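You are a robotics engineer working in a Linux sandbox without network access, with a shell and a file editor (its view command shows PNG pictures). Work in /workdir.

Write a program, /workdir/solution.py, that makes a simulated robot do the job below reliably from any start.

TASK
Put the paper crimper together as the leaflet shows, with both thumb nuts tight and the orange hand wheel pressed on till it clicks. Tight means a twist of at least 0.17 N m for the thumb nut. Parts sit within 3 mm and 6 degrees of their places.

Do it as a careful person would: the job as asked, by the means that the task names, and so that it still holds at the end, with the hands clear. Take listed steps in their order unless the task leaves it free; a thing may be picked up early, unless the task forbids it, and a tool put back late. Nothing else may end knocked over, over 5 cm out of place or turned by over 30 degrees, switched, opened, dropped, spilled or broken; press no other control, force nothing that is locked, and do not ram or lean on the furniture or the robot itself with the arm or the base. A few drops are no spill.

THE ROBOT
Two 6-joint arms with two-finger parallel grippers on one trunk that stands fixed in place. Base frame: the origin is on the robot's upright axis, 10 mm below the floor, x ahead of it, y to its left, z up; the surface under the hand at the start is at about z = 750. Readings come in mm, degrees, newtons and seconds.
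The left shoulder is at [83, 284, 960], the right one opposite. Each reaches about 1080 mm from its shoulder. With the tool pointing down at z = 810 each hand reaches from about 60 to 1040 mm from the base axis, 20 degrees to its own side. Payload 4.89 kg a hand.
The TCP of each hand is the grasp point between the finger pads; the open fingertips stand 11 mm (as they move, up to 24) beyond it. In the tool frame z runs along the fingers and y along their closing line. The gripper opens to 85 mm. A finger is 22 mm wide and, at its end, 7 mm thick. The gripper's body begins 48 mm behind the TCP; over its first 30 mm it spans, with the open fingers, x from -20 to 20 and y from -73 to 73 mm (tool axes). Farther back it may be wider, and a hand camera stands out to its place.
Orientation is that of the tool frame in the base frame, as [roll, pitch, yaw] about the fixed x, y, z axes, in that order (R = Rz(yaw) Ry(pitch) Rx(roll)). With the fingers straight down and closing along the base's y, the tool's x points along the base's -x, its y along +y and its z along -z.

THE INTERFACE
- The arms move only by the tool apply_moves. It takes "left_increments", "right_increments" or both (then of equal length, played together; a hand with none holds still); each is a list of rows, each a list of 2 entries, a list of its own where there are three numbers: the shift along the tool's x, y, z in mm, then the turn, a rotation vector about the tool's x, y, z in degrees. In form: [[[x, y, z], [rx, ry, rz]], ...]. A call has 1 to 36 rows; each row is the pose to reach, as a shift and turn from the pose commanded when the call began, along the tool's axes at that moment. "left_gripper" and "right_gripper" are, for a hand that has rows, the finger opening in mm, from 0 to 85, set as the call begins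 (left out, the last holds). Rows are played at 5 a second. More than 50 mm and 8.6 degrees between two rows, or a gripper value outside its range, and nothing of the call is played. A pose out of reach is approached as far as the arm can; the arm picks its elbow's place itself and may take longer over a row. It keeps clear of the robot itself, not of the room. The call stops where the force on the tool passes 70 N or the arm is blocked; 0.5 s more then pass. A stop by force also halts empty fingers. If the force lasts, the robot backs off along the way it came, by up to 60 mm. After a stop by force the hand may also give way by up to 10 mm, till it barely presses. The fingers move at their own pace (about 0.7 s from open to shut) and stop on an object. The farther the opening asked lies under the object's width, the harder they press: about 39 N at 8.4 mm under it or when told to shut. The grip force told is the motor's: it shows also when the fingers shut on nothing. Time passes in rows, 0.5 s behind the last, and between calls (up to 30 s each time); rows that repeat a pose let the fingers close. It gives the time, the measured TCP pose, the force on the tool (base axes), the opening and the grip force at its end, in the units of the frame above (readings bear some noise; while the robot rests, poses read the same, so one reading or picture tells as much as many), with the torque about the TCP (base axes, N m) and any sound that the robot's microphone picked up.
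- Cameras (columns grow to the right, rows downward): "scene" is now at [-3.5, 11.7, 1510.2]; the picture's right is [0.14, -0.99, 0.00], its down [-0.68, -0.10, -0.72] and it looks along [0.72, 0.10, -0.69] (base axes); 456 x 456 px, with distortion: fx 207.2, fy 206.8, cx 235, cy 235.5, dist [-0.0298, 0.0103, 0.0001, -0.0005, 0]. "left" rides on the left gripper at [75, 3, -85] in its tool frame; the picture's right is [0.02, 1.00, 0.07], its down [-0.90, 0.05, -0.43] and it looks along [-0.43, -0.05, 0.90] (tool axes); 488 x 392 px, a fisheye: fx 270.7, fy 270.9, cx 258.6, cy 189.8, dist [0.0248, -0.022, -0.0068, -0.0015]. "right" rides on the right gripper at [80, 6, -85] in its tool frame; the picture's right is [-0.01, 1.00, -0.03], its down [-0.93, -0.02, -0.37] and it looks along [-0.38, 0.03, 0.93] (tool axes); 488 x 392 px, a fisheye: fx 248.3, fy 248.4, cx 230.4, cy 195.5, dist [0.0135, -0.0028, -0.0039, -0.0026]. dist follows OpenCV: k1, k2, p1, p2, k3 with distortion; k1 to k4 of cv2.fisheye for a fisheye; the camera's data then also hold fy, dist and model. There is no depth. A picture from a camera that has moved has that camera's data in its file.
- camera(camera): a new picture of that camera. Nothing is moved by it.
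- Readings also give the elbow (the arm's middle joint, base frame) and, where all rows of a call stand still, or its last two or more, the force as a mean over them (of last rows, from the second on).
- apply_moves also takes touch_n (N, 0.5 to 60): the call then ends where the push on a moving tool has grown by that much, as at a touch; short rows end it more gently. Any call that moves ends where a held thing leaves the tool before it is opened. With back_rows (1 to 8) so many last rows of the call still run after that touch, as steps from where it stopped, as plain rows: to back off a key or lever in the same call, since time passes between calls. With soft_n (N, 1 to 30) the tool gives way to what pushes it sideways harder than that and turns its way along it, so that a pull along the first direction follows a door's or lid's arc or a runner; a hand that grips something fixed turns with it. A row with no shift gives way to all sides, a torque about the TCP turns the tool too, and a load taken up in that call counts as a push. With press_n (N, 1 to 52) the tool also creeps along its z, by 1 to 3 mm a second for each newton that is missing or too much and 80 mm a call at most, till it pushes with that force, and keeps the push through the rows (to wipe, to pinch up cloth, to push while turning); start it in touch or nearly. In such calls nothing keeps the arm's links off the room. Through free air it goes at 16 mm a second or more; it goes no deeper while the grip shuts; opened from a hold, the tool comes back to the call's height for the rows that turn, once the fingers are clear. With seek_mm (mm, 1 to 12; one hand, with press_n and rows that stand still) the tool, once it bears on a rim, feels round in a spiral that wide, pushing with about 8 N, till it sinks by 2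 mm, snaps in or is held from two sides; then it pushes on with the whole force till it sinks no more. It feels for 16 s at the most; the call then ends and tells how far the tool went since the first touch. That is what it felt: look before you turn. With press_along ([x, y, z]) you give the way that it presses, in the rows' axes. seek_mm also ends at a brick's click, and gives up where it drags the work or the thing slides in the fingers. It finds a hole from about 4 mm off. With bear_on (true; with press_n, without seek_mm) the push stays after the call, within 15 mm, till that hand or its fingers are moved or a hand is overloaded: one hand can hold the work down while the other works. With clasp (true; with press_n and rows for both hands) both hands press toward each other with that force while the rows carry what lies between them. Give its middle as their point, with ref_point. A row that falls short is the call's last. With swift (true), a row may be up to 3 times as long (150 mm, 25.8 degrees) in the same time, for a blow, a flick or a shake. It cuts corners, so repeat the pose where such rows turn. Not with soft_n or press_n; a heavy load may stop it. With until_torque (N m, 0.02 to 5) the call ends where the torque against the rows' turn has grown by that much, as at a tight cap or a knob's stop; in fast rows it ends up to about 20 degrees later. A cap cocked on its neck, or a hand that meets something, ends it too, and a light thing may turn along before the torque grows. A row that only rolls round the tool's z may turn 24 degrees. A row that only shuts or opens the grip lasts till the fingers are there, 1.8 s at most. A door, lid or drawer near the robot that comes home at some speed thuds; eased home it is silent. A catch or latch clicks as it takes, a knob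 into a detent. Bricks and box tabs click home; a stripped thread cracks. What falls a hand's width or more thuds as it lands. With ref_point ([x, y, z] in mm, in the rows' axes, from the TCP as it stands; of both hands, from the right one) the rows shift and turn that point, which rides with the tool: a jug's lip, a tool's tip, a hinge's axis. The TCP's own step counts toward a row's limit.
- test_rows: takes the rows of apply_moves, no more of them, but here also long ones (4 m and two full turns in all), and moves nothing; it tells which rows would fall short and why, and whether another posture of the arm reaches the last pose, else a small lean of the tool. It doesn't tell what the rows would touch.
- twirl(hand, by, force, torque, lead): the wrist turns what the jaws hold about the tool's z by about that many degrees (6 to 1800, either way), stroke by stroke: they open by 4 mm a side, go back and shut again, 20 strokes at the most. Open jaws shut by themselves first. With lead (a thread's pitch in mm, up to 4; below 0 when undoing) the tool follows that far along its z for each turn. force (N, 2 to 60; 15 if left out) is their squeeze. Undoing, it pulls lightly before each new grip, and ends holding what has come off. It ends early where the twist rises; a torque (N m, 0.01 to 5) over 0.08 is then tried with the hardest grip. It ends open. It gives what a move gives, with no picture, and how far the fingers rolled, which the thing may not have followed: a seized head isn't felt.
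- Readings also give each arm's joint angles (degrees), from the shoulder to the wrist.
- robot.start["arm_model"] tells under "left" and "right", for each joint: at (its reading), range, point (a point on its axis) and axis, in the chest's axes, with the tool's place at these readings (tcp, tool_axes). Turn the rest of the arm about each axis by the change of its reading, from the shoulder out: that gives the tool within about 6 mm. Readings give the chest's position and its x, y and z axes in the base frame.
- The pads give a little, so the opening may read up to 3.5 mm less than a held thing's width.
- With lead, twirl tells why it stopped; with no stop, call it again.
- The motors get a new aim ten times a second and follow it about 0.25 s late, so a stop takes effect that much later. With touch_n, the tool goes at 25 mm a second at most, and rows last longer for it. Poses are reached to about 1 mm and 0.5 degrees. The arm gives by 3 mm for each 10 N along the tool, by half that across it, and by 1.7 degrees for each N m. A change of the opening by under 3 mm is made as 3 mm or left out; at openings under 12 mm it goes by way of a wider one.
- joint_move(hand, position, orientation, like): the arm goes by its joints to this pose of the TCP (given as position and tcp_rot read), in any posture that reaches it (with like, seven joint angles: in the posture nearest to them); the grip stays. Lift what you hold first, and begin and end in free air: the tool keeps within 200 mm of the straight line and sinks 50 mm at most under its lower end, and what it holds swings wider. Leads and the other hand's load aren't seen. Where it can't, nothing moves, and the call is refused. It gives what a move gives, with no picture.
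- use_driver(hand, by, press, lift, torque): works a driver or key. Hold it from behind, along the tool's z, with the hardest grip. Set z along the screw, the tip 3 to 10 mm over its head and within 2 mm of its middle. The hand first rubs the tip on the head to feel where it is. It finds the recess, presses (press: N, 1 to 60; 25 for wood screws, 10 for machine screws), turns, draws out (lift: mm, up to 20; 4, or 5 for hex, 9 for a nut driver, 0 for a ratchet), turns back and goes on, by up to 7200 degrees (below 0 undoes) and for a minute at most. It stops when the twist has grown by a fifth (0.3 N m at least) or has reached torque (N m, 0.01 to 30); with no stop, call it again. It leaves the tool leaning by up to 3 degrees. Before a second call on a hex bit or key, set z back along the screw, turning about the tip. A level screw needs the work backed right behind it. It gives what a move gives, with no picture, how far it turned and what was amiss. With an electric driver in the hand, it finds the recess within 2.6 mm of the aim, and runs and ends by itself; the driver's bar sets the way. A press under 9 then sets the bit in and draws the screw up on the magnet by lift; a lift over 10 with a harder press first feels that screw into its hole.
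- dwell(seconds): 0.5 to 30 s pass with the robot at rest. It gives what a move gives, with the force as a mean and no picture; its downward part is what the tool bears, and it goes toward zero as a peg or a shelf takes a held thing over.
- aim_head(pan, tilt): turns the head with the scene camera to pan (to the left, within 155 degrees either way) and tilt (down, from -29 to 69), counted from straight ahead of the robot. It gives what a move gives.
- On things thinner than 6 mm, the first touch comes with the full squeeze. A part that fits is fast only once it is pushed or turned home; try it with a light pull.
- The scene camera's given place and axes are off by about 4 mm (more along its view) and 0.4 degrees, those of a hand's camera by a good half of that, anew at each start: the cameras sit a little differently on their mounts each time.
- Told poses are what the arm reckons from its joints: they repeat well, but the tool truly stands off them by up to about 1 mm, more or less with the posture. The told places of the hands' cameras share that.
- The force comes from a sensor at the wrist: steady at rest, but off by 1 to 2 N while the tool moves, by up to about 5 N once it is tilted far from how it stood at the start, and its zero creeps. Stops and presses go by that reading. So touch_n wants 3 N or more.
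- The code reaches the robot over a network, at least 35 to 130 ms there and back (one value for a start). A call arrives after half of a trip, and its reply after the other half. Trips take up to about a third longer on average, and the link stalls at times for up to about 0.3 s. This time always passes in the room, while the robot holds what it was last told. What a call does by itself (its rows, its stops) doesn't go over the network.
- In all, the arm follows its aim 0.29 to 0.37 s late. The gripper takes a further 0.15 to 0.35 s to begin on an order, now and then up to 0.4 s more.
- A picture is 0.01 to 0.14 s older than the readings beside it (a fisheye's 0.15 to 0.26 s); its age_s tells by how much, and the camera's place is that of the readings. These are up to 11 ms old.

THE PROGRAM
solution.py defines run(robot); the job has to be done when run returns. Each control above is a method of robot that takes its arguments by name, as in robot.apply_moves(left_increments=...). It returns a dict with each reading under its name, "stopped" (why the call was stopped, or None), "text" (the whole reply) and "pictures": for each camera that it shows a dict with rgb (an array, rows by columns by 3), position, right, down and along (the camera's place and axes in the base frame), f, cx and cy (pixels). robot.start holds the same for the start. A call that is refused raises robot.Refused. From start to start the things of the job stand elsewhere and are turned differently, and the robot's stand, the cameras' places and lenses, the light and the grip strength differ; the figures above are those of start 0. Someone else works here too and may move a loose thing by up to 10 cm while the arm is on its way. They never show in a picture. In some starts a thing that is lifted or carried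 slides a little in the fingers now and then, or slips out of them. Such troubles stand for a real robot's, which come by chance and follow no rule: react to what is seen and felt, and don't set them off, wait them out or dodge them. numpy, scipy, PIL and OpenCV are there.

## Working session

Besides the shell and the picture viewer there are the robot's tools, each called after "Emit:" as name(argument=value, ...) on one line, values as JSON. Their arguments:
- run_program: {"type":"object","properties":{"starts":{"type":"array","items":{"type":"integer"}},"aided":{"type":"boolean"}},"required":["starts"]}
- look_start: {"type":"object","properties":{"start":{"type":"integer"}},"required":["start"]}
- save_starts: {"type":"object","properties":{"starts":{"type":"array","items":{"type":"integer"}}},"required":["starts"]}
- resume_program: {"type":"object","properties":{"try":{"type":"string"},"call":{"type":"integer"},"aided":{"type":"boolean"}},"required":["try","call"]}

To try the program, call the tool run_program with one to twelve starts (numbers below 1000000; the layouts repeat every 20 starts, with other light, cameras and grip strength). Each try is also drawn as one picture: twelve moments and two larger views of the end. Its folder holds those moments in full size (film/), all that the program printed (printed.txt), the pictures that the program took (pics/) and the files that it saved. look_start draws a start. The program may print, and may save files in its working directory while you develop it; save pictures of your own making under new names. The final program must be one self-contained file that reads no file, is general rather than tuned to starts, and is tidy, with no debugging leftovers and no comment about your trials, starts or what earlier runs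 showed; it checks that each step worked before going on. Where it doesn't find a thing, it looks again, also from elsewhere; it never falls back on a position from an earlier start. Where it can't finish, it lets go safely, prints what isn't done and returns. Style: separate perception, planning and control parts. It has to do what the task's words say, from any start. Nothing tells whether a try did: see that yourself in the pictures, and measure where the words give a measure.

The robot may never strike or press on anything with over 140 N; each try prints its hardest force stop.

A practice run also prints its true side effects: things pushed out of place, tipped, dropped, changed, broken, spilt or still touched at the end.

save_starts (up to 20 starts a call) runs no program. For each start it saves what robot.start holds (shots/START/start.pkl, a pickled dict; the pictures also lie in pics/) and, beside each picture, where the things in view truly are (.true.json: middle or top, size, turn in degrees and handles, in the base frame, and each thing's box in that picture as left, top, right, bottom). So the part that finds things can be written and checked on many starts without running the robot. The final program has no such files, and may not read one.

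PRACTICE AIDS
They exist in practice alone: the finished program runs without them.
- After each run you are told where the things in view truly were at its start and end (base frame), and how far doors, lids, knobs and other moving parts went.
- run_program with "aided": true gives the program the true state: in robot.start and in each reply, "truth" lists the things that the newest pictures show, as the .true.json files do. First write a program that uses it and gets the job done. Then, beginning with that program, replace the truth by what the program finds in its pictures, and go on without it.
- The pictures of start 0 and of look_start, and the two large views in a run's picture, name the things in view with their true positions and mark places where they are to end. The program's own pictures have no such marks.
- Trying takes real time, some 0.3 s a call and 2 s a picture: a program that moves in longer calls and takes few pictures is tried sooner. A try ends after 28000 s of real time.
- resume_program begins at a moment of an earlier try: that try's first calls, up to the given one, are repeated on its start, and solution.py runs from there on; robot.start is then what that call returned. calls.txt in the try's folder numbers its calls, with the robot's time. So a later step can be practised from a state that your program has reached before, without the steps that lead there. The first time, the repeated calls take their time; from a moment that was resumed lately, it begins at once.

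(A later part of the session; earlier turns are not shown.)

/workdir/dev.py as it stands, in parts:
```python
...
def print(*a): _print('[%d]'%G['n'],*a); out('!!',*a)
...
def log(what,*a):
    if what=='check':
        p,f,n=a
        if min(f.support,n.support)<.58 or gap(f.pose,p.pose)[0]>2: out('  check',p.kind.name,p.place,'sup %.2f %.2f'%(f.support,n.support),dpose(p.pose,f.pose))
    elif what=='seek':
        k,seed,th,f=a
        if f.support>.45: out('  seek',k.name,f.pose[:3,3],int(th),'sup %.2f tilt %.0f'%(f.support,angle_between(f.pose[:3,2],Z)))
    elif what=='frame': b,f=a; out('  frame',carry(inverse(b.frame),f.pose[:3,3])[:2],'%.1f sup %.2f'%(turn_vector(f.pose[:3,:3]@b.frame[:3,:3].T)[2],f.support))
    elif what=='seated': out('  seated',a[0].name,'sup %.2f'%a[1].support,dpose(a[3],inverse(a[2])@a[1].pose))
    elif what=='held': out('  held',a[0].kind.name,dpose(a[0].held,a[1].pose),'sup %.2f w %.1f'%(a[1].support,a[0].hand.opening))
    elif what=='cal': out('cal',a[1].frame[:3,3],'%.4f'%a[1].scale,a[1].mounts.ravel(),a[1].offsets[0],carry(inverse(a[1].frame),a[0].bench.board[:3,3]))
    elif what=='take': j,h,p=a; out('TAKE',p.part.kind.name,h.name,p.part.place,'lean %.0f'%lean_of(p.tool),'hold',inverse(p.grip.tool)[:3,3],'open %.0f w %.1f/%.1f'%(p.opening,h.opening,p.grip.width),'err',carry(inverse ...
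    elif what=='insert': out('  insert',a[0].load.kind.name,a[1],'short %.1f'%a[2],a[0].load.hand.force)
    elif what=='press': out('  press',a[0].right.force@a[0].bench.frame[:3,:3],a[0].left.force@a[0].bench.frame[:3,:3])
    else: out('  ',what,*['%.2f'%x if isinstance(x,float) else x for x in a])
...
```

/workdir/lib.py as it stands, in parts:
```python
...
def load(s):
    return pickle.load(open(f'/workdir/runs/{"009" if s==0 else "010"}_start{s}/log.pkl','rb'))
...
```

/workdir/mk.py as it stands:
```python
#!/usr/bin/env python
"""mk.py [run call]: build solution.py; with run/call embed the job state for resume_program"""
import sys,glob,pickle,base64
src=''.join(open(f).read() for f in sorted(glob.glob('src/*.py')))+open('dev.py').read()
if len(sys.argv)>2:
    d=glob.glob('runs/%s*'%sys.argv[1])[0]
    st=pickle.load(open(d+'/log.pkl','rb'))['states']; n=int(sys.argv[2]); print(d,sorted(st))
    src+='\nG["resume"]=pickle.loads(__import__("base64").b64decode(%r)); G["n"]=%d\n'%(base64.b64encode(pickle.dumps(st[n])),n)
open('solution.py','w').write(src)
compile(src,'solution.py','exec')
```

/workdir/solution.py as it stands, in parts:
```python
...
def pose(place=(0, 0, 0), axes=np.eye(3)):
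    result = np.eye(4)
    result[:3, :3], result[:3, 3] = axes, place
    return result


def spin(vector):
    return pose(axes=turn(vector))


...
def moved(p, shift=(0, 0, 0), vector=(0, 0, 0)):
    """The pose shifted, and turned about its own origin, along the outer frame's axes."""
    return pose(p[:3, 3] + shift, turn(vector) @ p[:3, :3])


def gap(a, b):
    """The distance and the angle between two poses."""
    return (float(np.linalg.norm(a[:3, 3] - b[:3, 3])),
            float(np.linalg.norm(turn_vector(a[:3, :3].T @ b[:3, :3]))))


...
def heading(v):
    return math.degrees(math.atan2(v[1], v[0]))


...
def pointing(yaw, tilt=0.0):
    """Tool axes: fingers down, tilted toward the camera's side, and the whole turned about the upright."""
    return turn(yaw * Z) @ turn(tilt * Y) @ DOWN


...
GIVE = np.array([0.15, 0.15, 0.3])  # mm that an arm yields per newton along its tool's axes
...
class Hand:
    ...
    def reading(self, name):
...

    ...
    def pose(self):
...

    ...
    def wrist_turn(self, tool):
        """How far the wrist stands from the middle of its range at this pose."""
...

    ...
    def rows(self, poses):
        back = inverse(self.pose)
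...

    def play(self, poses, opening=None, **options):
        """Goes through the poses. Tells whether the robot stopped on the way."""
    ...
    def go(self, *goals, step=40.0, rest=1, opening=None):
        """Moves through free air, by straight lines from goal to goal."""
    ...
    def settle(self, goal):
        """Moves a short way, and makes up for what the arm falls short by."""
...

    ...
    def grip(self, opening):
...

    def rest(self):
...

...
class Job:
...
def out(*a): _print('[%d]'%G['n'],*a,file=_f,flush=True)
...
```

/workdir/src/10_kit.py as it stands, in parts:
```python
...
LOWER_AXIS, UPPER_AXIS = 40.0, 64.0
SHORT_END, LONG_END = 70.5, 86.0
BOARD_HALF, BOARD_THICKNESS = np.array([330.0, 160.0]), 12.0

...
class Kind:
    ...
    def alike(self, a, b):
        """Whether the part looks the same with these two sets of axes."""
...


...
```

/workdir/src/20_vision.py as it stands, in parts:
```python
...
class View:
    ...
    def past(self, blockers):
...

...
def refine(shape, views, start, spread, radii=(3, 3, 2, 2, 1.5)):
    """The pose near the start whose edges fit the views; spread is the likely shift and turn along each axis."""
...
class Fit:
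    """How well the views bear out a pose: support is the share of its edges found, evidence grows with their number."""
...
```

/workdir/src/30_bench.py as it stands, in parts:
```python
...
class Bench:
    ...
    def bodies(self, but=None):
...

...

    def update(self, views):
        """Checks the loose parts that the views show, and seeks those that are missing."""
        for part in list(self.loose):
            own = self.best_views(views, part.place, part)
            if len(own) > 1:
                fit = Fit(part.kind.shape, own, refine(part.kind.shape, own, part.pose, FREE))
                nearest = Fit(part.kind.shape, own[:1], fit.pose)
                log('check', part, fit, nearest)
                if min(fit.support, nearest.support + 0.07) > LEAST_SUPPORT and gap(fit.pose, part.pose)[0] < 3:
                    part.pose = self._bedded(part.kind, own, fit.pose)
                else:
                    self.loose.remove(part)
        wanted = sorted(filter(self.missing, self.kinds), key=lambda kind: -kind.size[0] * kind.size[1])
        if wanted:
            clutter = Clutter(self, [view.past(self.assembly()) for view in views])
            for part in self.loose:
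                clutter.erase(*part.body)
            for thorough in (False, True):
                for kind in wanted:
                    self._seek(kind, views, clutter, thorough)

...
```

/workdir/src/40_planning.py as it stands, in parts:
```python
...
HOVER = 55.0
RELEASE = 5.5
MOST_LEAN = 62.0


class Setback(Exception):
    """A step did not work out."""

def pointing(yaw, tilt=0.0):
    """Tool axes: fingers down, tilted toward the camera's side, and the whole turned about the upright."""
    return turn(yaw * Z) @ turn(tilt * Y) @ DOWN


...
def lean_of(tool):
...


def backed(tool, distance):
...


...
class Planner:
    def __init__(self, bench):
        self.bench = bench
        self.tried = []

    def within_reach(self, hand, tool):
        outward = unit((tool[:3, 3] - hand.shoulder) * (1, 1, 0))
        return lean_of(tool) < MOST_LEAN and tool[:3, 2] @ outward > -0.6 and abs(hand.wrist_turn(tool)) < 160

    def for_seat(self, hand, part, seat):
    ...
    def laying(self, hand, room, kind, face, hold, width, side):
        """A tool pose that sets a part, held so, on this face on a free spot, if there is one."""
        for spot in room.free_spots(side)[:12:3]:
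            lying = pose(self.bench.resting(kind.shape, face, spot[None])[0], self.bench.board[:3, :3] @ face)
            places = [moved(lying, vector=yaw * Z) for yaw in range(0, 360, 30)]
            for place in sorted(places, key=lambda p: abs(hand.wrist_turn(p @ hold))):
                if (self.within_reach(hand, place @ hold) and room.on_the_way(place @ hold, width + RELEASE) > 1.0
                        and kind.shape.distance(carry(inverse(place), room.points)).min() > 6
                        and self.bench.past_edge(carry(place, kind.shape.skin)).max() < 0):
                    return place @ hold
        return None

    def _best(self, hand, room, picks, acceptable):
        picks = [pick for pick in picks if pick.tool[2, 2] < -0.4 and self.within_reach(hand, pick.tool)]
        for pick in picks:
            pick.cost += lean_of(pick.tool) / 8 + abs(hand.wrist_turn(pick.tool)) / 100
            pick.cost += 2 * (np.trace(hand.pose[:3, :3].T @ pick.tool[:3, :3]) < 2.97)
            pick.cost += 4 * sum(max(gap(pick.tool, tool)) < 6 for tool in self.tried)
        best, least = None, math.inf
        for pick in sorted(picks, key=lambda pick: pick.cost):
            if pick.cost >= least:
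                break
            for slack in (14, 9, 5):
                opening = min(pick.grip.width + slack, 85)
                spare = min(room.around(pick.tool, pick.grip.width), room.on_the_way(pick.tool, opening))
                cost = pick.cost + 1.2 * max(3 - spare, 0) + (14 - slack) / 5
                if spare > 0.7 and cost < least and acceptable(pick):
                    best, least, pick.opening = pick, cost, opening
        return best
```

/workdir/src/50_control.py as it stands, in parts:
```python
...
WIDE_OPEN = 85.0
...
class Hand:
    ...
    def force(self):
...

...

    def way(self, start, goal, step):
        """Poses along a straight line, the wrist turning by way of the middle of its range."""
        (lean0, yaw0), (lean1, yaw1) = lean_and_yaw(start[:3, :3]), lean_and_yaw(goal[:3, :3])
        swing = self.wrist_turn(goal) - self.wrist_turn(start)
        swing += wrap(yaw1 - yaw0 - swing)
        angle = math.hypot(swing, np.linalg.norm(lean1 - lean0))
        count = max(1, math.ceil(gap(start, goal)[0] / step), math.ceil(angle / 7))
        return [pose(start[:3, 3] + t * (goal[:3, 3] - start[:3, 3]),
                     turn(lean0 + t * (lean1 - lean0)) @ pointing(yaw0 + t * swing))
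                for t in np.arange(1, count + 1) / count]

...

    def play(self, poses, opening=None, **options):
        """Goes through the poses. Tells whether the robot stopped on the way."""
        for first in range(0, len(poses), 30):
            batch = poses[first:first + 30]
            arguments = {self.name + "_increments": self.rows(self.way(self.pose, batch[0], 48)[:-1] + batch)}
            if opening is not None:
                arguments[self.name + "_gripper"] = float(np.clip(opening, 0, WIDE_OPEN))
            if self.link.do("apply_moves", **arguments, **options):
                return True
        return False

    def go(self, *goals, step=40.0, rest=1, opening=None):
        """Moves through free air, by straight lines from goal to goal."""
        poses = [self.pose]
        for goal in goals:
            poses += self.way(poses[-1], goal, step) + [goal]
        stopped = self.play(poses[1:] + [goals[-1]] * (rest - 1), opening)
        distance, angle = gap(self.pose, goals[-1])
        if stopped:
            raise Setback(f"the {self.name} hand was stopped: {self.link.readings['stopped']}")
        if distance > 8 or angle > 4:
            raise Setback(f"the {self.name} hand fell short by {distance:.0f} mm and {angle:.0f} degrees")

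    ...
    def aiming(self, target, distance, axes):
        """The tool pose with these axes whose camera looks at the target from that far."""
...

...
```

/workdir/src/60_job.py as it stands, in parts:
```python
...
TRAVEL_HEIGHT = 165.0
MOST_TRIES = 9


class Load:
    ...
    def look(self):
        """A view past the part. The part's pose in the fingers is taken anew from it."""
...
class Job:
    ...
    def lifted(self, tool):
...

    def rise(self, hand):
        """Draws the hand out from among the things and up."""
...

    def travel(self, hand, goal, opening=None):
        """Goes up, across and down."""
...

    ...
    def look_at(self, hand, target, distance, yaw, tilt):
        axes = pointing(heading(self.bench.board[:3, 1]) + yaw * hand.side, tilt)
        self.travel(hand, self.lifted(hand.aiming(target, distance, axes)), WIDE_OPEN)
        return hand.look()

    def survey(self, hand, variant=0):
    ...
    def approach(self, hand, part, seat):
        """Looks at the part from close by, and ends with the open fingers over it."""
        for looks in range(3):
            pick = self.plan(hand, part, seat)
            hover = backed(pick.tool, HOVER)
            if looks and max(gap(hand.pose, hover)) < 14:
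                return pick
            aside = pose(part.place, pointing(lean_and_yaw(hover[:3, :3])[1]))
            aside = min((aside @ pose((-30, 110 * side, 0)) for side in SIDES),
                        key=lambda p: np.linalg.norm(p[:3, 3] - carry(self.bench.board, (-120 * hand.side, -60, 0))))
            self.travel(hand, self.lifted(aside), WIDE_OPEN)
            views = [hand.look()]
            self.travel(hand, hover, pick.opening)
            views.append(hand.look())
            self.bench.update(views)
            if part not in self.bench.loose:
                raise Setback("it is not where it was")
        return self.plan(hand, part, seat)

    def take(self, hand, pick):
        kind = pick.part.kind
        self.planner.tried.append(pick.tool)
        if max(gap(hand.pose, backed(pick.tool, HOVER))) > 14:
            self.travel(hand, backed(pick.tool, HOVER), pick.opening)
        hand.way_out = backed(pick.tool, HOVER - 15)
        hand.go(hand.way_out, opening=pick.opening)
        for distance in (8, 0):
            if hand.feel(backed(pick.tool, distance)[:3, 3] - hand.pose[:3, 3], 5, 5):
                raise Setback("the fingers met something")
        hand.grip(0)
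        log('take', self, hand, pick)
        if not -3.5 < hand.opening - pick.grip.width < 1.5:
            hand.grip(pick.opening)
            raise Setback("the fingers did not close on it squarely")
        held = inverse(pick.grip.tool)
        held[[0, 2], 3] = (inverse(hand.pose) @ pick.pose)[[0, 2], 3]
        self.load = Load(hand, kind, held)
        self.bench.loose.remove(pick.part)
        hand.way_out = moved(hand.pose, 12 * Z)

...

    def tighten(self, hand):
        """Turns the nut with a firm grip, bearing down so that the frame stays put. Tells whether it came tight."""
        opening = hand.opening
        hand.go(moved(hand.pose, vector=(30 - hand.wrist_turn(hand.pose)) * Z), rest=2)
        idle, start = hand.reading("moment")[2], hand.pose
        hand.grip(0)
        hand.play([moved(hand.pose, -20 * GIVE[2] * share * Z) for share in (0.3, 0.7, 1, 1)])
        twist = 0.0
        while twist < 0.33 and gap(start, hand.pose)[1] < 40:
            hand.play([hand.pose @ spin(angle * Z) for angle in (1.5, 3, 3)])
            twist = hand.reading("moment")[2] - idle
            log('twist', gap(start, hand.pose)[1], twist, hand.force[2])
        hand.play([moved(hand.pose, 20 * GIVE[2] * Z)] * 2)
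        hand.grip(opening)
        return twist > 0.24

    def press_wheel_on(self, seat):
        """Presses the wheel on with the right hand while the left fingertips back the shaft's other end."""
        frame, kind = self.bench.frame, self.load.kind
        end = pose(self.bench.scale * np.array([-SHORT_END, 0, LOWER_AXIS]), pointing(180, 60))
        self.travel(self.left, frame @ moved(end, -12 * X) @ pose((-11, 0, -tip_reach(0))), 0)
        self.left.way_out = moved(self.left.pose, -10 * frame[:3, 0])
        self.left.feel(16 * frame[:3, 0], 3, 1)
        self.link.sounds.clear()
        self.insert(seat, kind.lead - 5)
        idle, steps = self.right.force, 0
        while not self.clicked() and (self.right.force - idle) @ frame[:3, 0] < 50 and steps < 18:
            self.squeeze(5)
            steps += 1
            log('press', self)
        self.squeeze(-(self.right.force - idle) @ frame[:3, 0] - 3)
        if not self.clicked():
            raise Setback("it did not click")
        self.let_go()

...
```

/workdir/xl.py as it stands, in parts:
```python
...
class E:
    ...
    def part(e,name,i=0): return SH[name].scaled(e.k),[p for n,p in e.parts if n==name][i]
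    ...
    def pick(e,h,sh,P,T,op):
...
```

```bash
cd /workdir && cut -c1-150 runs/022_start1/dev.txt | grep "insert\|twist\|went\|twirl\|seated"; ls -la --time-style=full-iso runs/022_start*/dev.txt; grep ATTEMPT runs/022_start1/dev.txt | tail -1; python - <<'EOF'
import pickle
D=pickle.load(open('shots/0/start.pkl','rb')); print(D['arm_model']['left'])
EOF
grep -n "test_rows" -r x_*.py xb.py xl.py | head -3
```

```text
[70]   insert feed plate (0, 0) short -0.2 [ 0.  -0.9  3.8]
[77]   seated feed plate sup 0.80 [ 0.1 -0.3 -0.4] [-0.2  0.1 -0.4]
[98]   insert brass bearing (0, 0) short -0.1 [ 2.  -0.3  3.1]
[105]   seated brass bearing sup 0.87 [ 0.8 -0.2 -0.5] [ 0.2 -0.5 -0.4]
[145]   insert brass bearing (0, 0) short -0.3 [-0.1 -1.2  3.5]
[152]   seated brass bearing sup 0.82 [ 0.1 -0.5 -0.2] [-0.  -0.1  0.4]
[173]   insert long roller (0, 0) short 1.1 [ 2.4 -0.4  1.8]
[180]   seated long roller sup 0.75 [ 1.  -0.5 -0.3] [-0.  -0.   0.4]
[202]   insert white bearing (0, 0) short 0.0 [-0.4  0.1  2.7]
[209]   seated white bearing sup 0.76 [ 1.1  0.2 -0.1] [ 0.3  0.4 -0. ]
[229]   insert white bearing (0, 0) short -0.1 [-0.3  0.3  2.7]
[236]   seated white bearing sup 0.79 [ 0.2 -0.1 -0.1] [ 0.3 -0.8 -0. ]
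[260]   insert short roller (0, 0) short 2.7 [ 0.  -0.7  2.4]
[261]    apply_moves 484.7 ['the left tool went since the first touch: [2.2, -1.0, -3.2]', 'stopped in row 2 (left hand): it sank and bears again, or 
[261]   insert short roller [ 1.5  2.2 -0.8] short -0.8 [ 0.5 -0.2 -0.2]
[268]   seated short roller sup 0.70 [ 0.8  0.4 -0.2] [-0.   0.5 -0. ]
[290]   insert black bearing (0, 0) short 14.7 [-0.6 -3.1  2. ]
[291]    apply_moves 536.8 ['the left tool went since the first touch: [0.7, -0.9, -14.5]', 'stopped in row 2 (left hand): it sank and bears again, or
[291]   insert black bearing [0.5 0.3 0.3] short 0.3 [ 0.1 -0.5  0.8]
[298]   seated black bearing sup 0.76 [ 0.4 -0.  -0.3] [ 0.3 -0.1  0.3]
[369]   insert black bearing (0, 0) short 0.1 [-0.2  0.7  4.7]
[376]   seated black bearing sup 0.73 [ 0.5  0.4 -0.2] [0.1 0.1 0.2]
[397]   insert bridge (0, 0) short 0.7 [ 0.  -0.6  5.6]
[404]   seated bridge sup 0.72 [-0.7 -0.1  0.3] [-0.3  0.3  0.6]
[424]   insert thumb nut (0, 0) short 4.7 [0.3 0.1 3.7]
[429]    twirl 858.5 ['fingers rolled: 1110.0', 'strokes: 7']
[430]    twirl 917.1 ['fingers rolled: 667.0', 'strokes: 6', 'stopped: the twist at the wrist rose to the torque asked for']
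[435]    twist 3.01 0.10 14.80
[436]    twist 5.80 0.09 15.10
[437]    twist 8.60 0.14 16.30
[438]    twist 11.80 0.14 15.90
[439]    twist 14.20 0.16 16.50
[440]    twist 17.60 0.20 15.40
[441]    twist 20.30 0.26 16.40
[442]    twist 23.30 0.30 13.00
[443]    twist 26.20 0.33 13.20
[444]    twist 29.10 0.38 13.10
[452]   seated thumb nut sup 0.81 [-0.1 -0.3  0.1] [0.1 0.3 0. ]
[474]   insert thumb nut (0, 0) short 10.6 [-0.2 -0.3  3.8]
[475]    apply_moves 991.7 ['the right tool went since the first touch: [-2.4, 1.5, -5.8]', 'stopped in row 2 (right hand): it sank and bears again, o
[475]   insert thumb nut [-1.  -2.3  4.6] short 4.7 [0.4 0.5 2.5]
[480]    twirl 1062.2 ['fingers rolled: 1100.0', 'strokes: 7']
[481]    twirl 1127.9 ['fingers rolled: 722.0', 'strokes: 7', 'stopped: the twist at the wrist rose to the torque asked for']
[486]    twist 2.70 0.18 13.80
[487]    twist 5.70 0.18 13.90
[488]    twist 8.60 0.24 13.50
[489]    twist 11.70 0.22 13.40
[490]    twist 14.61 0.16 13.70
[491]    twist 17.80 0.09 11.00
[492]    twist 21.01 0.04 11.10
[493]    twist 23.80 0.19 9.10
[494]    twist 26.70 0.14 9.40
[495]    twist 30.10 0.00 9.40
[496]    twist 32.70 0.18 10.10
[497]    twist 35.30 0.40 9.50
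[505]   seated thumb nut sup 0.88 [-0.1 -0.4 -0.3] [-0.3  0.  -0. ]
-rw-r--r-- 1 agent agent 10103 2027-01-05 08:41:19.342423526 +0000 runs/022_start0/dev.txt
-rw-r--r-- 1 agent agent 15095 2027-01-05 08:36:13.630247076 +0000 runs/022_start1/dev.txt
[529] ATTEMPT hand wheel t 1200.6 cpu 80
{'at': [-9.55, -3.1, 0.0, 110.63, 107.57, 89.99, -9.51], 'range': [[-170.0, 170.0], [-95.0, 112.0], [0.0, 0.0], [2.0, 164.0], [-66.0, 273.0], [-170.0, 170.0], [-175.0, 175.0]], 'point': [[60.0, 420.0, 0.0], [82.9, 283.9, 0.0], [82.9, 283.9, 0.0], [38.5, 409.3, 424.4], [407.1, 471.3, 306.3], [428.2, 346.0, 306.3], [526.9, 362.6, 206.4]], 'axis': [[0.0, 0.0, -1.0], [-0.1659, 0.9861, 0.0], [0.0, 0.0, 0.0], [-0.1659, 0.9861, 0.0], [0.1659, -0.9861, 0.0], [0.9861, 0.1659, 0.0007], [-0.0007, 0.0001, 1.0]], 'slides': [False, False, False, False, False, False, False], 'tcp': [526.9, 362.6, 64.3], 'tool_axes': [[-1.0, -0.0007, -0.0007], [-0.0007, 1.0, -0.0001], [0.0007, -0.0001, -1.0]]}
```

View /workdir/runs/022_start0/film.png

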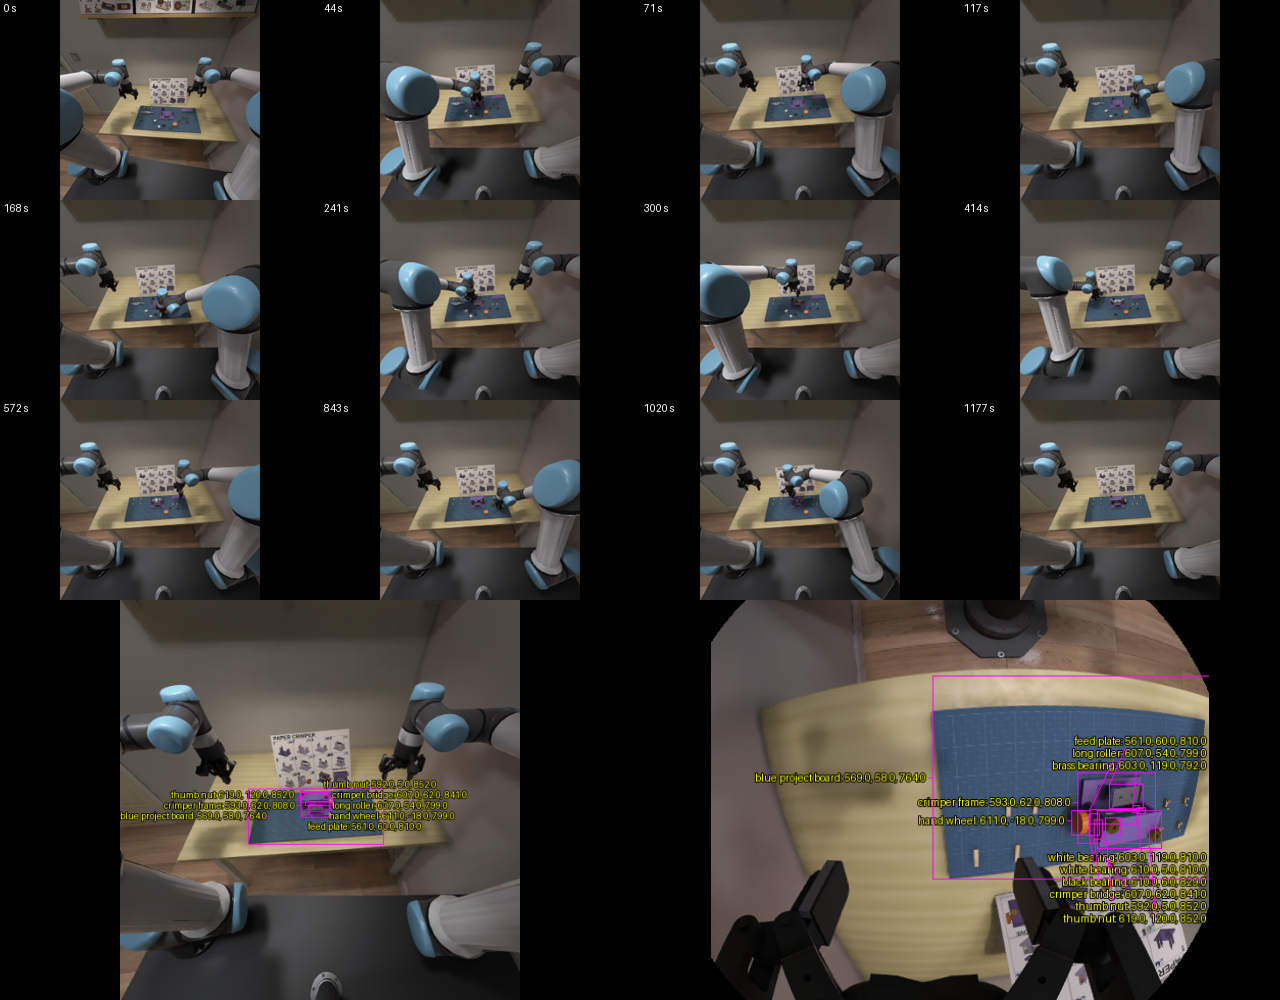

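```bash
cd /workdir && python mk.py 022_start1 452 && cat >> solution.py <<'EOF'
def run(robot):
    j=Job(robot); hand=j.right
    np.set_printoptions(precision=2)
    r=robot.test_rows(right_increments=hand.rows([moved(hand.pose,100*Z),pose((350,-293,915),pointing(0,-25)),pose((350,-293,800),pointing(0,-25))]))
    out({k:v for k,v in r.items() if k!='pictures'})
    r=robot.test_rows(right_increments=hand.rows([moved(hand.pose,100*Z)]))
    out({k:v for k,v in r.items() if k!='pictures'})
    hand.go(moved(hand.pose, vector=(30 - hand.wrist_turn(hand.pose)) * Z), rest=2)
    out(j.link.readings['text'])
    hand.rest(); out(j.link.readings['text'])
    def rep(): out(hand.pose[:3,3],'%.1f'%gap(start,hand.pose)[1],hand.force,hand.reading('moment'),hand.opening)
    start=hand.pose; rep()
    hand.grip(0); rep()
    hand.play([moved(hand.pose, -20 * GIVE[2] * share * Z) for share in (0.3, 0.7, 1, 1)]); rep()
    for i in range(13):
        hand.play([hand.pose @ spin(angle * Z) for angle in (1.5, 3, 3)]); rep()
        hand.rest(); rep()
        if hand.reading('moment')[2]>.45: break
EOF
```

```text
runs/022_start1 [50, 77, 105, 117, 122, 152, 180, 209, 236, 268, 298, 302, 314, 315, 327, 328, 344, 376, 404, 452, 505, 508, 511, 514, 517, 520, 523, 526, 529]
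```

Emit:
resume_program(try="022_start1", call=481)

```text
start 1: the program ran to its end; ended at 1167 s after 33 calls; force stops 0; side effects: crimper bridge is still touched; crimper nut1 is still touched; picture: runs/023_start1/film.png
truly, at the start (base frame, mm): brass bearing middle [408.0, -121.0, 756.0], turned -11.0 degrees; brass bearing middle [595.0, 17.0, 756.0], turned -147.0 degrees; white bearing middle [443.0, 209.0, 761.0], turned -28.0 degrees; white bearing middle [616.0, 124.0, 761.0], turned -11.0 degrees; black bearing middle [430.0, 253.0, 757.0], turned 174.0 degrees; black bearing middle [302.0, 4.0, 751.0], turned 127.0 degrees; long roller middle [521.0, 214.0, 765.0], turned -2.0 degrees; short roller middle [588.0, 219.0, 765.0], turned -2.0 degrees; crimper bridge middle [575.0, -209.0, 760.0], turned -109.0 degrees; feed plate middle [479.0, -181.0, 761.0], turned 80.0 degrees; hand wheel middle [374.0, -293.0, 759.0], turned 85.0 degrees; thumb nut middle [417.0, -228.0, 756.0], turned 54.0 degrees; thumb nut middle [399.0, -13.0, 756.0], turned -173.0 degrees; crimper frame middle [496.0, 1.0, 797.0], turned -92.0 degrees; leaflet middle [771.0, -83.0, 871.0], turned -87.0 degrees; blue project board middle [471.0, 2.0, 752.0], turned -92.0 degrees
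truly, at the end (base frame, mm): brass bearing middle [507.0, -56.0, 781.0], turned 87.0 degrees; brass bearing middle [514.0, 59.0, 781.0], turned -93.0 degrees; white bearing middle [514.0, 59.0, 799.0], turned -93.0 degrees; white bearing middle [507.0, -56.0, 799.0], turned 87.0 degrees; black bearing middle [513.0, 59.0, 818.0], turned -93.0 degrees; black bearing middle [507.0, -57.0, 818.0], turned 87.0 degrees; long roller middle [510.0, -6.0, 787.0], turned -3.0 degrees; short roller middle [510.0, 1.0, 810.0], turned -3.0 degrees; crimper bridge middle [511.0, 2.0, 830.0], turned -93.0 degrees; feed plate middle [465.0, 4.0, 799.0], turned 87.0 degrees; hand wheel middle [374.0, -293.0, 759.0], turned 85.0 degrees; thumb nut middle [490.0, -55.0, 841.0], turned 156.0 degrees; thumb nut middle [531.0, 58.0, 841.0], turned -164.0 degrees; crimper frame middle [497.0, 2.0, 797.0], turned -93.0 degrees; blue project board middle [471.0, 2.0, 752.0], turned -92.0 degrees; leaflet middle [771.0, -83.0, 871.0], turned -87.0 degrees
```

```bash
cd /workdir; cat runs/023_start1/dev.txt | cut -c1-900
```

```text
[452] {'stopped': None, 'text': "right hand would fall short: row 3 (row 3: the arm would meet the robot's body; short by 105.0 mm and 0.0 degrees; no clear posture reaches the last pose from here; it does with the tool turned by [-10.0, 11.0, -4.0] degrees about the base axes)", 'right hand would fall short': "row 3 (row 3: the arm would meet the robot's body; short by 105.0 mm and 0.0 degrees; no clear posture reaches the last pose from here; it does with the tool turned by [-10.0, 11.0, -4.0] degrees about the base axes)"}
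[452] {'stopped': None, 'text': 'every row is in reach', 'every row is in reach': ''}
[453] t: 1130.0
left_position: [410.9, 322.8, 1039.2]
left_tcp_rot: [179.9, -0.2, 179.8]
left_wrist_force: [0.0, -0.4, -0.2]
left_mean force: [0.02, -0.5, -0.29]
left_moment: [0.06, 0.0, -0.01]
left_grip_width: 85.2
left_finger_force: 0.0
left_joint angles: [-6.0, -19.9, 0.0, 121.3, 101.3, 90.1, -6.2]
left_elbow: [-83.1, 398.0, 1360.0]
right_position: [530.5, 57.7, 860.2]
right_tcp_rot: [-179.3, 0.7, -104.4]
right_wrist_force: [-0.2, 0.4, 0.9]
right_mean force: [-0.12, 0.47, 0.86]
right_moment: [-0.1, -0.04, 0.02]
right_grip_width: 34.4
right_finger_force: 0.0
right_joint angles: [34.0, 32.3, 0.0, 91.6, 124.9, 90.1, -41.6]
right_elbow: [245.1, -286.8, 1318.9]
right joints allow a turn about the tool's z of: [210.0, -130.0]
chest position: [0.1, -0.0, 960.0]
chest axes: [[1.0, 0.0, 0.0], [0.0, 1.0, 0.0], [0.0, 0.0, 1.0]]
head pan, tilt: [0.0, 50.1]
[454] t: 1131.2
left_position: [410.9, 322.8, 1039.2]
left_tcp_rot: [179.9, -0.2, 179.8]
left_wrist_force: [0.1, -0.5, -0.3]
left_mean force: [0.01, -0.49, -0.31]
left_moment: [0.07, 0.02, -0.01]
left_grip_width: 85.2
left_finger_force: 0.1
left_joint angles: [-6.0, -19.9, 0.0, 121.3, 101.3, 90.1, -6.2]
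left_elbow: [-83.1, 398.0, 1360.0]
right_position: [530.5, 57.7, 860.1]
right_tcp_rot: [-179.3, 0.7, -104.4]
right_wrist_force: [-0.3, 0.6, 0.8]
right_mean force: [-0.06, 0.54, 0.83]
right_moment: [-0.12, -0.05, 0.02]
right_grip_width: 34.4
right_finger_force: 0.0
right_joint angles: [34.0, 32.3, 0.0, 91.6, 124.9, 90.1, -41.6]
right_elbow: [245.1, -286.8, 1318.9]
chest position: [0.1, -0.0, 960.0]
chest axes: [[1.0, 0.0, 0.0], [0.0, 1.0, 0.0], [0.0, 0.0, 1.0]]
head pan, tilt: [0.0, 50.1]
[454] [530.5   57.58 860.2 ] 0.0 [-0.3  0.6  0.8] [-0.12 -0.05  0.02] 34.4
[456] [530.4   57.68 860.3 ] 0.1 [-1.6  0.3  2.5] [-0.22 -0.15  0.08] 24.0
[457] [530.4   57.68 860.3 ] 0.0 [-3.  -1.7 14.2] [-0.02  0.14  0.06] 24.0
[458] [530.4   57.68 860.3 ] 2.7 [-3.  -2.5 14. ] [-0.1   0.11  0.15] 24.0
[459] [530.4   57.58 860.3 ] 2.8 [-2.3 -1.6 12.7] [-0.21 -0.03  0.11] 24.0
[460] [530.5   57.68 860.2 ] 5.9 [-3.3 -1.7 14. ] [-0.13  0.15  0.2 ] 24.0
[461] [530.5   57.58 860.2 ] 6.0 [-3.  -2.5 13.9] [-0.1   0.11  0.11] 24.0
[462] [530.5   57.68 860.2 ] 8.4 [-3.1 -2.3 14.1] [-0.03  0.13  0.17] 24.0
[463] [530.5   57.58 860.2 ] 8.6 [-2.9 -2.8 14.2] [-0.01  0.12  0.1 ] 24.0
[464] [530.6   57.78 860.  ] 11.6 [-1.9 -1.4 12.9] [-0.14  0.16  0.21] 24.0
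[465] [530.7   57.78 860.  ] 11.8 [-2.4 -1.  13.2] [-0.05  0.16  0.13] 24.0
[466] [530.6   58.08 859.7 ] 14.6 [-2.  -1.3 12.1] [-0.11  0.12  0.19] 24.0
[467] [530.6   58.08 859.7 ] 14.8 [-2.  -1.3 11.2] [-0.09  0.1   0.13] 24.0
[468] [530.7   57.88 858.9 ] 17.8 [-1.9  1.8 10.4] [-0.13  0.1   0.07] 23.6
[469] [530.7   57.88 858.9 ] 17.9 [-2.2  1.6 11. ] [-0.09  0.07  0.05] 23.6
[470] [530.8   57.88 858.5 ] 20.7 [ 0.7 -1.  10.8] [-0.15  0.06  0.12] 23.6
[471] [530.8   57.88 858.4 ] 20.9 [ 0.8 -0.2  9.5] [-0.25  0.02  0.06] 23.6
[472] [530.7   57.78 858.5 ] 23.5 [ 0.5 -1.   9. ] [-0.16  0.06  0.09] 23.2
[473] [530.8   57.78 858.5 ] 23.6 [-2.  -0.5  9.7] [-0.09  0.2   0.09] 23.2
[474] [530.5   57.48 858.5 ] 26.7 [-2.3 -1.3  9.9] [-0.18  0.27  0.18] 22.8
[475] [530.5   57.48 858.5 ] 26.8 [-2.7 -2.  10.5] [-0.1   0.3   0.06] 22.8
[476] [530.4   57.38 858.5 ] 29.7 [-1.8 -0.8  9.7] [-0.12  0.34  0.01] 22.4
[477] [530.3   57.38 858.5 ] 29.8 [-2.8 -0.5  9.4] [-0.22  0.05  0.04] 22.4
[478] [530.2   57.18 858.3 ] 32.8 [-1.9 -0.4  9.6] [-0.25  0.3   0.19] 22.4
[479] [530.2   57.18 858.3 ] 32.9 [-2.  -0.6 10.8] [-0.36  0.54  0.13] 22.0
[480] [530.2   57.28 858.3 ] 35.2 [-1.6 -3.7 10.7] [-0.17  0.3   0.33] 22.0
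[481] [530.2   57.28 858.3 ] 35.4 [-1.2 -2.7 10.3] [-0.31  0.25  0.26] 22.0
[482] [530.2   57.28 858.3 ] 38.6 [-1.2 -0.5  9.9] [-0.33  0.37  0.27] 22.4
[483] [530.2   57.28 858.3 ] 38.7 [-1.3 -1.1 10.2] [-0.09  0.44  0.13] 22.4
```

```bash
cd /workdir && python mk.py 022_start1 452 >/dev/null && cat >> solution.py <<'EOF'
def run(robot):
    j=Job(robot); hand=j.right
    np.set_printoptions(precision=2)
    def tr():
        r=robot.camera(camera='right'); T=r['truth']
        return [(t['name'][:9],t['yaw'],t['centre']) for t in T if 'frame' in t['name'] or ('nut' in t['name'] and t['centre'][1]>0)]
    def rep(t=0): out(hand.pose[:3,3],'%.1f'%heading(hand.pose[:3,0]),hand.force,hand.reading('moment'),hand.opening,tr() if t else '')
    rep(1); out([t for t in robot.camera(camera='right')['truth'] if 'nut' in t['name']])
    base=moved(hand.pose,1.5*Z,vector=(30 - hand.wrist_turn(hand.pose)) * Z)
    ws=[]
    for a in range(0,96,8):
        hand.go(moved(base,vector=-a*Z),rest=2); hand.grip(0); ws.append(hand.opening); hand.grip(31)
    out(ws); rep(1)
    hand.settle(moved(base,vector=-8*np.argmin(ws)*Z)); hand.grip(0); rep()
    hand.play([moved(hand.pose, -20 * GIVE[2] * share * Z) for share in (0.3, 0.7, 1, 1)]); rep()
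    for i in range(14):
        hand.play([hand.pose @ spin(angle * Z) for angle in (1.5, 3, 3)]); m=[hand.reading('moment')[2]]
        for q in range(3): hand.rest(); m.append(hand.reading('moment')[2])
        out(np.array(m)); rep(1)
        if min(m)>.4: break
    for i in range(8):
        hand.play([hand.pose @ spin(-angle * Z) for angle in (1.5, 3, 3)]); rep(1)
EOF
```

```text
(no output)
```

Emit:
resume_program(try="022_start1", call=481, aided=true)

```text
start 1: the program ran to its end; ended at 1295 s after 155 calls; force stops 0; side effects: crimper nut1 is still touched; picture: runs/024_start1/film.png
truly, at the start (base frame, mm): brass bearing middle [408.0, -121.0, 756.0], turned -11.0 degrees; brass bearing middle [595.0, 17.0, 756.0], turned -147.0 degrees; white bearing middle [443.0, 209.0, 761.0], turned -28.0 degrees; white bearing middle [616.0, 124.0, 761.0], turned -11.0 degrees; black bearing middle [430.0, 253.0, 757.0], turned 174.0 degrees; black bearing middle [302.0, 4.0, 751.0], turned 127.0 degrees; long roller middle [521.0, 214.0, 765.0], turned -2.0 degrees; short roller middle [588.0, 219.0, 765.0], turned -2.0 degrees; crimper bridge middle [575.0, -209.0, 760.0], turned -109.0 degrees; feed plate middle [479.0, -181.0, 761.0], turned 80.0 degrees; hand wheel middle [374.0, -293.0, 759.0], turned 85.0 degrees; thumb nut middle [417.0, -228.0, 756.0], turned 54.0 degrees; thumb nut middle [399.0, -13.0, 756.0], turned -173.0 degrees; crimper frame middle [496.0, 1.0, 797.0], turned -92.0 degrees; leaflet middle [771.0, -83.0, 871.0], turned -87.0 degrees; blue project board middle [471.0, 2.0, 752.0], turned -92.0 degrees
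truly, at the end (base frame, mm): brass bearing middle [507.0, -56.0, 781.0], turned 86.0 degrees; brass bearing middle [514.0, 59.0, 781.0], turned -94.0 degrees; white bearing middle [514.0, 59.0, 799.0], turned -93.0 degrees; white bearing middle [507.0, -56.0, 799.0], turned 87.0 degrees; black bearing middle [514.0, 59.0, 818.0], turned -93.0 degrees; long roller middle [510.0, -6.0, 787.0], turned -4.0 degrees; crimper bridge middle [511.0, 2.0, 830.0], turned -93.0 degrees; feed plate middle [465.0, 4.0, 799.0], turned 87.0 degrees; hand wheel middle [374.0, -293.0, 759.0], turned 85.0 degrees; thumb nut middle [490.0, -55.0, 841.0], turned 155.0 degrees; thumb nut middle [531.0, 58.0, 841.0], turned -173.0 degrees; crimper frame middle [497.0, 2.0, 797.0], turned -93.0 degrees; blue project board middle [471.0, 2.0, 752.0], turned -92.0 degrees; leaflet middle [771.0, -83.0, 871.0], turned -87.0 degrees
```

```bash
cd /workdir; cat runs/024_start1/dev.txt | cut -c1-420
```

```text
[452] [530.4   57.58 860.3 ] -127.6 [-0.5  0.1  0.9] [-0.05 -0.08  0.01] 34.4 [('thumb nut', -151.0, [530.0, 58.0, 841.0]), ('crimper f', -93.0, [497.0, 2.0, 797.0])]
[452] [{'name': 'thumb nut', 'centre': [490.0, -56.0, 841.0], 'size': [24.0, 24.0, 13.0], 'yaw': 156.0, 'tilt': 0, 'foot_top_z': [834.0, 848.0]}, {'name': 'thumb nut', 'centre': [530.0, 58.0, 841.0], 'size': [24.0, 24.0, 13.0], 'yaw': -151.0, 'tilt': 0, 'foot_top_z': [834.0, 848.0]}]
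[512] [24.0, 23.6, 23.2, 22.0, 23.2, 23.6, 24.0, 23.6, 22.8, 22.4, 23.6, 24.0]
[512] [530.4   57.68 861.9 ] 167.9 [0.  0.7 1.1] [-0.13 -0.02  0.02] 30.8 [('thumb nut', -151.0, [531.0, 57.0, 841.0]), ('crimper f', -93.0, [497.0, 2.0, 797.0])]
[517] [531.1   58.18 862.4 ] -128.7 [-0.3  0.6  2.4] [0.02 0.18 0.  ] 22.0 
[518] [531.1   58.28 862.3 ] -128.7 [-2.5 -1.9 14.1] [-0.05  0.18  0.02] 22.0 
[522] [0.16 0.14 0.08 0.09]
[522] [531.2   58.28 862.3 ] -131.4 [-2.2 -1.4 15.5] [-0.25  0.06  0.09] 22.0 [('thumb nut', -154.0, [531.0, 58.0, 841.0]), ('crimper f', -93.0, [497.0, 2.0, 797.0])]
[526] [0.2  0.17 0.1  0.07]
[526] [531.3   58.28 862.2 ] -134.3 [-2.1 -2.8 16.1] [-0.13  0.2   0.07] 22.0 [('thumb nut', -157.0, [531.0, 58.0, 841.0]), ('crimper f', -93.0, [497.0, 2.0, 797.0])]
[530] [0.24 0.14 0.09 0.06]
[530] [531.3   58.18 862.1 ] -137.5 [ 0.7 -0.7 13.1] [-0.15  0.1   0.06] 22.0 [('thumb nut', -160.0, [531.0, 58.0, 841.0]), ('crimper f', -93.0, [497.0, 2.0, 797.0])]
[534] [0.27 0.23 0.11 0.11]
[534] [531.3   58.18 862.  ] -140.4 [ 1.  -2.2 13.5] [0.07 0.11 0.11] 22.4 [('thumb nut', -162.0, [531.0, 58.0, 841.0]), ('crimper f', -93.0, [497.0, 2.0, 797.0])]
[538] [0.25 0.2  0.12 0.09]
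[538] [531.3   58.18 861.9 ] -143.3 [ 0.3 -2.  14.9] [-0.15  0.13  0.09] 22.4 [('thumb nut', -165.0, [531.0, 58.0, 841.0]), ('crimper f', -93.0, [497.0, 2.0, 797.0])]
[542] [0.35 0.17 0.21 0.14]
[542] [531.4   58.08 861.8 ] -146.2 [ 0.9 -1.3 13.5] [-0.04  0.12  0.14] 22.4 [('thumb nut', -167.0, [531.0, 58.0, 841.0]), ('crimper f', -93.0, [497.0, 2.0, 797.0])]
[546] [0.4  0.23 0.2  0.14]
[546] [531.3   57.98 861.7 ] -149.4 [ 0.2 -1.6 14.5] [-0.21  0.12  0.14] 22.4 [('thumb nut', -170.0, [531.0, 58.0, 841.0]), ('crimper f', -93.0, [497.0, 2.0, 797.0])]
[550] [0.41 0.23 0.17 0.15]
[550] [531.3   57.98 861.5 ] -152.2 [ 1.5 -1.2 13.6] [-0.09  0.12  0.15] 22.4 [('thumb nut', -172.0, [531.0, 58.0, 841.0]), ('crimper f', -93.0, [497.0, 2.0, 797.0])]
[554] [0.44 0.32 0.23 0.16]
[554] [531.3   57.88 861.5 ] -155.2 [-0.4 -1.9 13.8] [-0.07 -0.05  0.16] 22.4 [('thumb nut', -175.0, [531.0, 58.0, 841.0]), ('crimper f', -93.0, [497.0, 2.0, 797.0])]
[558] [0.51 0.35 0.22 0.24]
[558] [531.3   57.88 861.4 ] -158.1 [ 0.4 -1.  12.9] [-0.15 -0.04  0.24] 22.4 [('thumb nut', -178.0, [531.0, 58.0, 841.0]), ('crimper f', -93.0, [497.0, 2.0, 797.0])]
[562] [0.58 0.33 0.26 0.22]
[562] [531.4   57.78 861.3 ] -161.3 [ 0.7 -0.7 13.6] [-0.32  0.02  0.22] 22.8 [('thumb nut', 180.0, [531.0, 58.0, 841.0]), ('crimper f', -93.0, [497.0, 2.0, 797.0])]
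[566] [0.49 0.32 0.21 0.25]
[566] [531.4   57.78 861.1 ] -164.1 [ 1.  -0.4 12.4] [-0.28 -0.08  0.25] 22.8 [('thumb nut', 179.0, [531.0, 58.0, 841.0]), ('crimper f', -93.0, [497.0, 2.0, 797.0])]
[570] [0.41 0.36 0.27 0.18]
[570] [531.4   57.88 860.8 ] -167.1 [ 1.  -0.9 12.1] [-0.31  0.09  0.18] 23.2 [('thumb nut', 178.0, [531.0, 58.0, 841.0]), ('crimper f', -93.0, [497.0, 2.0, 797.0])]
[574] [0.48 0.26 0.2  0.22]
[574] [531.3   57.78 860.6 ] -170.0 [ 0.8 -0.5 10.5] [-0.15 -0.13  0.22] 23.2 [('thumb nut', 177.0, [531.0, 58.0, 841.0]), ('crimper f', -93.0, [497.0, 2.0, 797.0])]
[575] [531.2   57.88 860.4 ] -167.6 [ 0.7 -1.2 11.3] [-0.16  0.02  0.04] 23.2 [('thumb nut', 177.0, [531.0, 58.0, 841.0]), ('crimper f', -93.0, [497.0, 2.0, 797.0])]
[576] [531.2   57.68 860.1 ] -164.6 [ 1.  -0.7 10.6] [-0.14  0.    0.15] 22.8 [('thumb nut', 177.0, [531.0, 58.0, 841.0]), ('crimper f', -93.0, [497.0, 2.0, 797.0])]
[577] [531.4   57.78 859.9 ] -161.8 [-0.8 -0.2  9.1] [-0.19  0.04 -0.04] 22.4 [('thumb nut', 177.0, [531.0, 58.0, 841.0]), ('crimper f', -93.0, [497.0, 2.0, 797.0])]
[578] [531.3   57.78 859.7 ] -159.2 [1.2 0.4 8.8] [-0.36 -0.04 -0.19] 22.0 [('thumb nut', 178.0, [531.0, 58.0, 841.0]), ('crimper f', -93.0, [497.0, 2.0, 797.0])]
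[579] [531.6   58.18 859.6 ] -156.4 [-1.3  0.1 10.2] [-0.24 -0.01 -0.37] 22.4 [('thumb nut', 179.0, [531.0, 58.0, 841.0]), ('crimper f', -93.0, [497.0, 2.0, 797.0])]
[580] [531.4   58.18 859.5 ] -153.3 [ 0.5 -0.1  9.2] [-0.19 -0.07 -0.38] 22.4 [('thumb nut', -179.0, [531.0, 58.0, 841.0]), ('crimper f', -93.0, [497.0, 2.0, 797.0])]
[581] [531.4   58.28 859.4 ] -150.4 [ 0.4 -0.6 10.1] [-0.2  -0.07 -0.34] 22.4 [('thumb nut', -176.0, [531.0, 58.0, 841.0]), ('crimper f', -93.0, [497.0, 2.0, 797.0])]
[582] [531.3   58.28 859.4 ] -147.4 [1.  0.2 9.3] [-0.23  0.03 -0.27] 22.4 [('thumb nut', -173.0, [531.0, 58.0, 841.0]), ('crimper f', -93.0, [497.0, 2.0, 797.0])]
```

```bash
cd /workdir && python - <<'EOF'
s=open('src/50_control.py').read()
s=s.replace('''    def way(self, start, goal, step):''','''    def way(self, start, goal, step, angle_step=7):''')
s=s.replace("math.ceil(angle / 7))","math.ceil(angle / angle_step))")
s=s.replace('''    def play(self, poses''','''    def can_reach(self, *goals):
        """Whether the arm could go from here through these poses."""
        poses = [self.pose]
        for goal in goals:
            poses += self.way(poses[-1], goal, 200, 40)
        reply = self.link.robot.test_rows(**{self.name + "_increments": self.rows(poses[1:])})
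        log('reach', goals[-1], reply["text"])
        return "short" not in reply["text"]

    def play(self, poses''')
s=s.replace('''            raise Setback(f"the {self.name} hand fell short''','''            raise OutOfReach(f"the {self.name} hand fell short''')
open('src/50_control.py','w').write(s)

s=open('src/40_planning.py').read()
s=s.replace('''def pointing(yaw''','''class OutOfReach(Setback):
    """A hand did not get all the way."""


def pointing(yaw''')
s=s.replace('''        self.tried = []

''','''        self.tried, self.reachable = [], {}

    def arm_gets_there(self, hand, tool):
        """Asks the robot, once for poses that are much alike."""
        key = (hand.arm, *np.rint(tool[:3, 3] / 30), *np.rint(tool[:3, :3] * 8).ravel())
        if key not in self.reachable:
            hover = backed(tool, HOVER)
            self.reachable[key] = hand.can_reach(moved(hover, 110 * Z), hover, moved(tool, -10 * X))
        return self.reachable[key]

''')
s=s.replace('''.max() < 0):
                    return place @ hold''','''.max() < 0
                        and self.arm_gets_there(hand, place @ hold)):
                    return place @ hold''')
s=s.replace("if spare > 0.7 and cost < least and acceptable(pick):","if spare > 0.7 and cost < least and self.arm_gets_there(hand, pick.tool) and acceptable(pick):")
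s=s.replace('''        return lean_of(tool) < MOST_LEAN and tool[:3, 2] @ outward > -0.6 and abs(hand.wrist_turn(tool)) < 160
''','''        return (lean_of(tool) < MOST_LEAN and tool[:3, 2] @ outward > -0.6 and abs(hand.wrist_turn(tool)) < 160
                and backed(tool, WRIST)[0, 3] > 150)
''')
s=s.replace("MOST_LEAN = 62.0","MOST_LEAN = 62.0\nWRIST = 242.0  # behind the TCP")
open('src/40_planning.py','w').write(s)

s=open('src/60_job.py').read()
s=s.replace('''        self.travel(hand, self.lifted(hand.aiming(target, distance, axes)), WIDE_OPEN)
        return hand.look()
''','''        return self.look_from(hand, hand.aiming(target, distance, axes))

    def look_from(self, hand, tool):
        self.rise(hand)
        with contextlib.suppress(OutOfReach):
            self.travel(hand, self.lifted(tool), WIDE_OPEN)
        return hand.look()
''')
s=s.replace('''            self.travel(hand, self.lifted(aside), WIDE_OPEN)
            views = [hand.look()]
''','''            views = [self.look_from(hand, aside)]
''')
s=s.replace('''                raise Setback("the fingers met something")
''','''                raise Setback("the fingers met something")
        if gap(hand.pose, pick.tool)[0] > 3 or not self.bench.lies_there(pick.part, hand.look()):
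            raise Setback("it is not between the fingers")
''')
a=s.index('    def tighten(self, hand):'); b=s.index('    def press_wheel_on')
s=s[:a]+'''    def tighten(self, hand):
        """Turns the nut with a firm grip, bearing down so that the frame stays put. Tells whether it came tight."""
        opening = hand.opening
        # Twirling leaves the fingers square to the nut's flats, where they hold best.
        hand.go(moved(hand.pose, vector=NUT_FLATS * round(1 - hand.wrist_turn(hand.pose) / NUT_FLATS) * Z), rest=2)
        idle, start = hand.reading("moment")[2], hand.pose
        hand.grip(0)
        hand.play([moved(hand.pose, -20 * GIVE[2] * share * Z) for share in (0.3, 0.7, 1, 1)])
        twists = [0.0, 0.0]
        while sorted(twists)[-2] < 1.9 * TIGHT and gap(start, hand.pose)[1] < 45 and len(twists) < 20:
            hand.play([hand.pose @ spin(angle * Z) for angle in (1.5, 3, 3)])
            twists.append(hand.reading("moment")[2] - idle)
        log('twist', np.round(twists, 2).tolist(), hand.opening, hand.force[2])
        hand.play([moved(hand.pose, 20 * GIVE[2] * Z)] * 2)
        hand.grip(opening)
        return sorted(twists)[-2] > 1.45 * TIGHT

'''+s[b:]
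s=s.replace("MOST_TRIES = 9","MOST_TRIES = 9\nTIGHT = 0.17  # N m")
open('src/60_job.py','w').write(s)
s=open('src/10_kit.py').read()
s=s.replace("SHORT_END, LONG_END = 70.5, 86.0","SHORT_END, LONG_END = 70.5, 86.0\nNUT_FLATS = 45.0  # degrees from one to the next")
open('src/10_kit.py','w').write(s)
s=open('src/30_bench.py').read()
s=s.replace('''    def update(self, views):''','''    def lies_there(self, part, view):
        """Whether the view shows the loose part where it was last measured."""
        views = [view.past(self.bodies(part))]
        fit = Fit(part.kind.shape, views, refine(part.kind.shape, views, part.pose, [0.3] * 6))
        log('lies', fit.support, *gap(fit.pose, part.pose))
        return fit.support > 0.45

    def update(self, views):''')
open('src/30_bench.py','w').write(s)
s=open('dev.py').read()
s=s.replace("    elif what=='press':","    elif what=='reach':\n        if 'short' in a[1]: out('  unreachable',a[0][:3,3],backed(a[0],242)[:3,3],a[1][28:90])\n    elif what=='press':")
open('dev.py','w').write(s)
EOF
python mk.py; head -3 runs/023_start1/calls.txt; tail -35 runs/023_start1/calls.txt | head -5
```

```text
1 1.2 s aim_head
2 1.3 s camera
3 3.5 s apply_moves
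480 1062.2 s twirl
481 1127.9 s twirl
482 1128.0 s test_rows
483 1128.2 s test_rows
484 1130.0 s apply_moves
```

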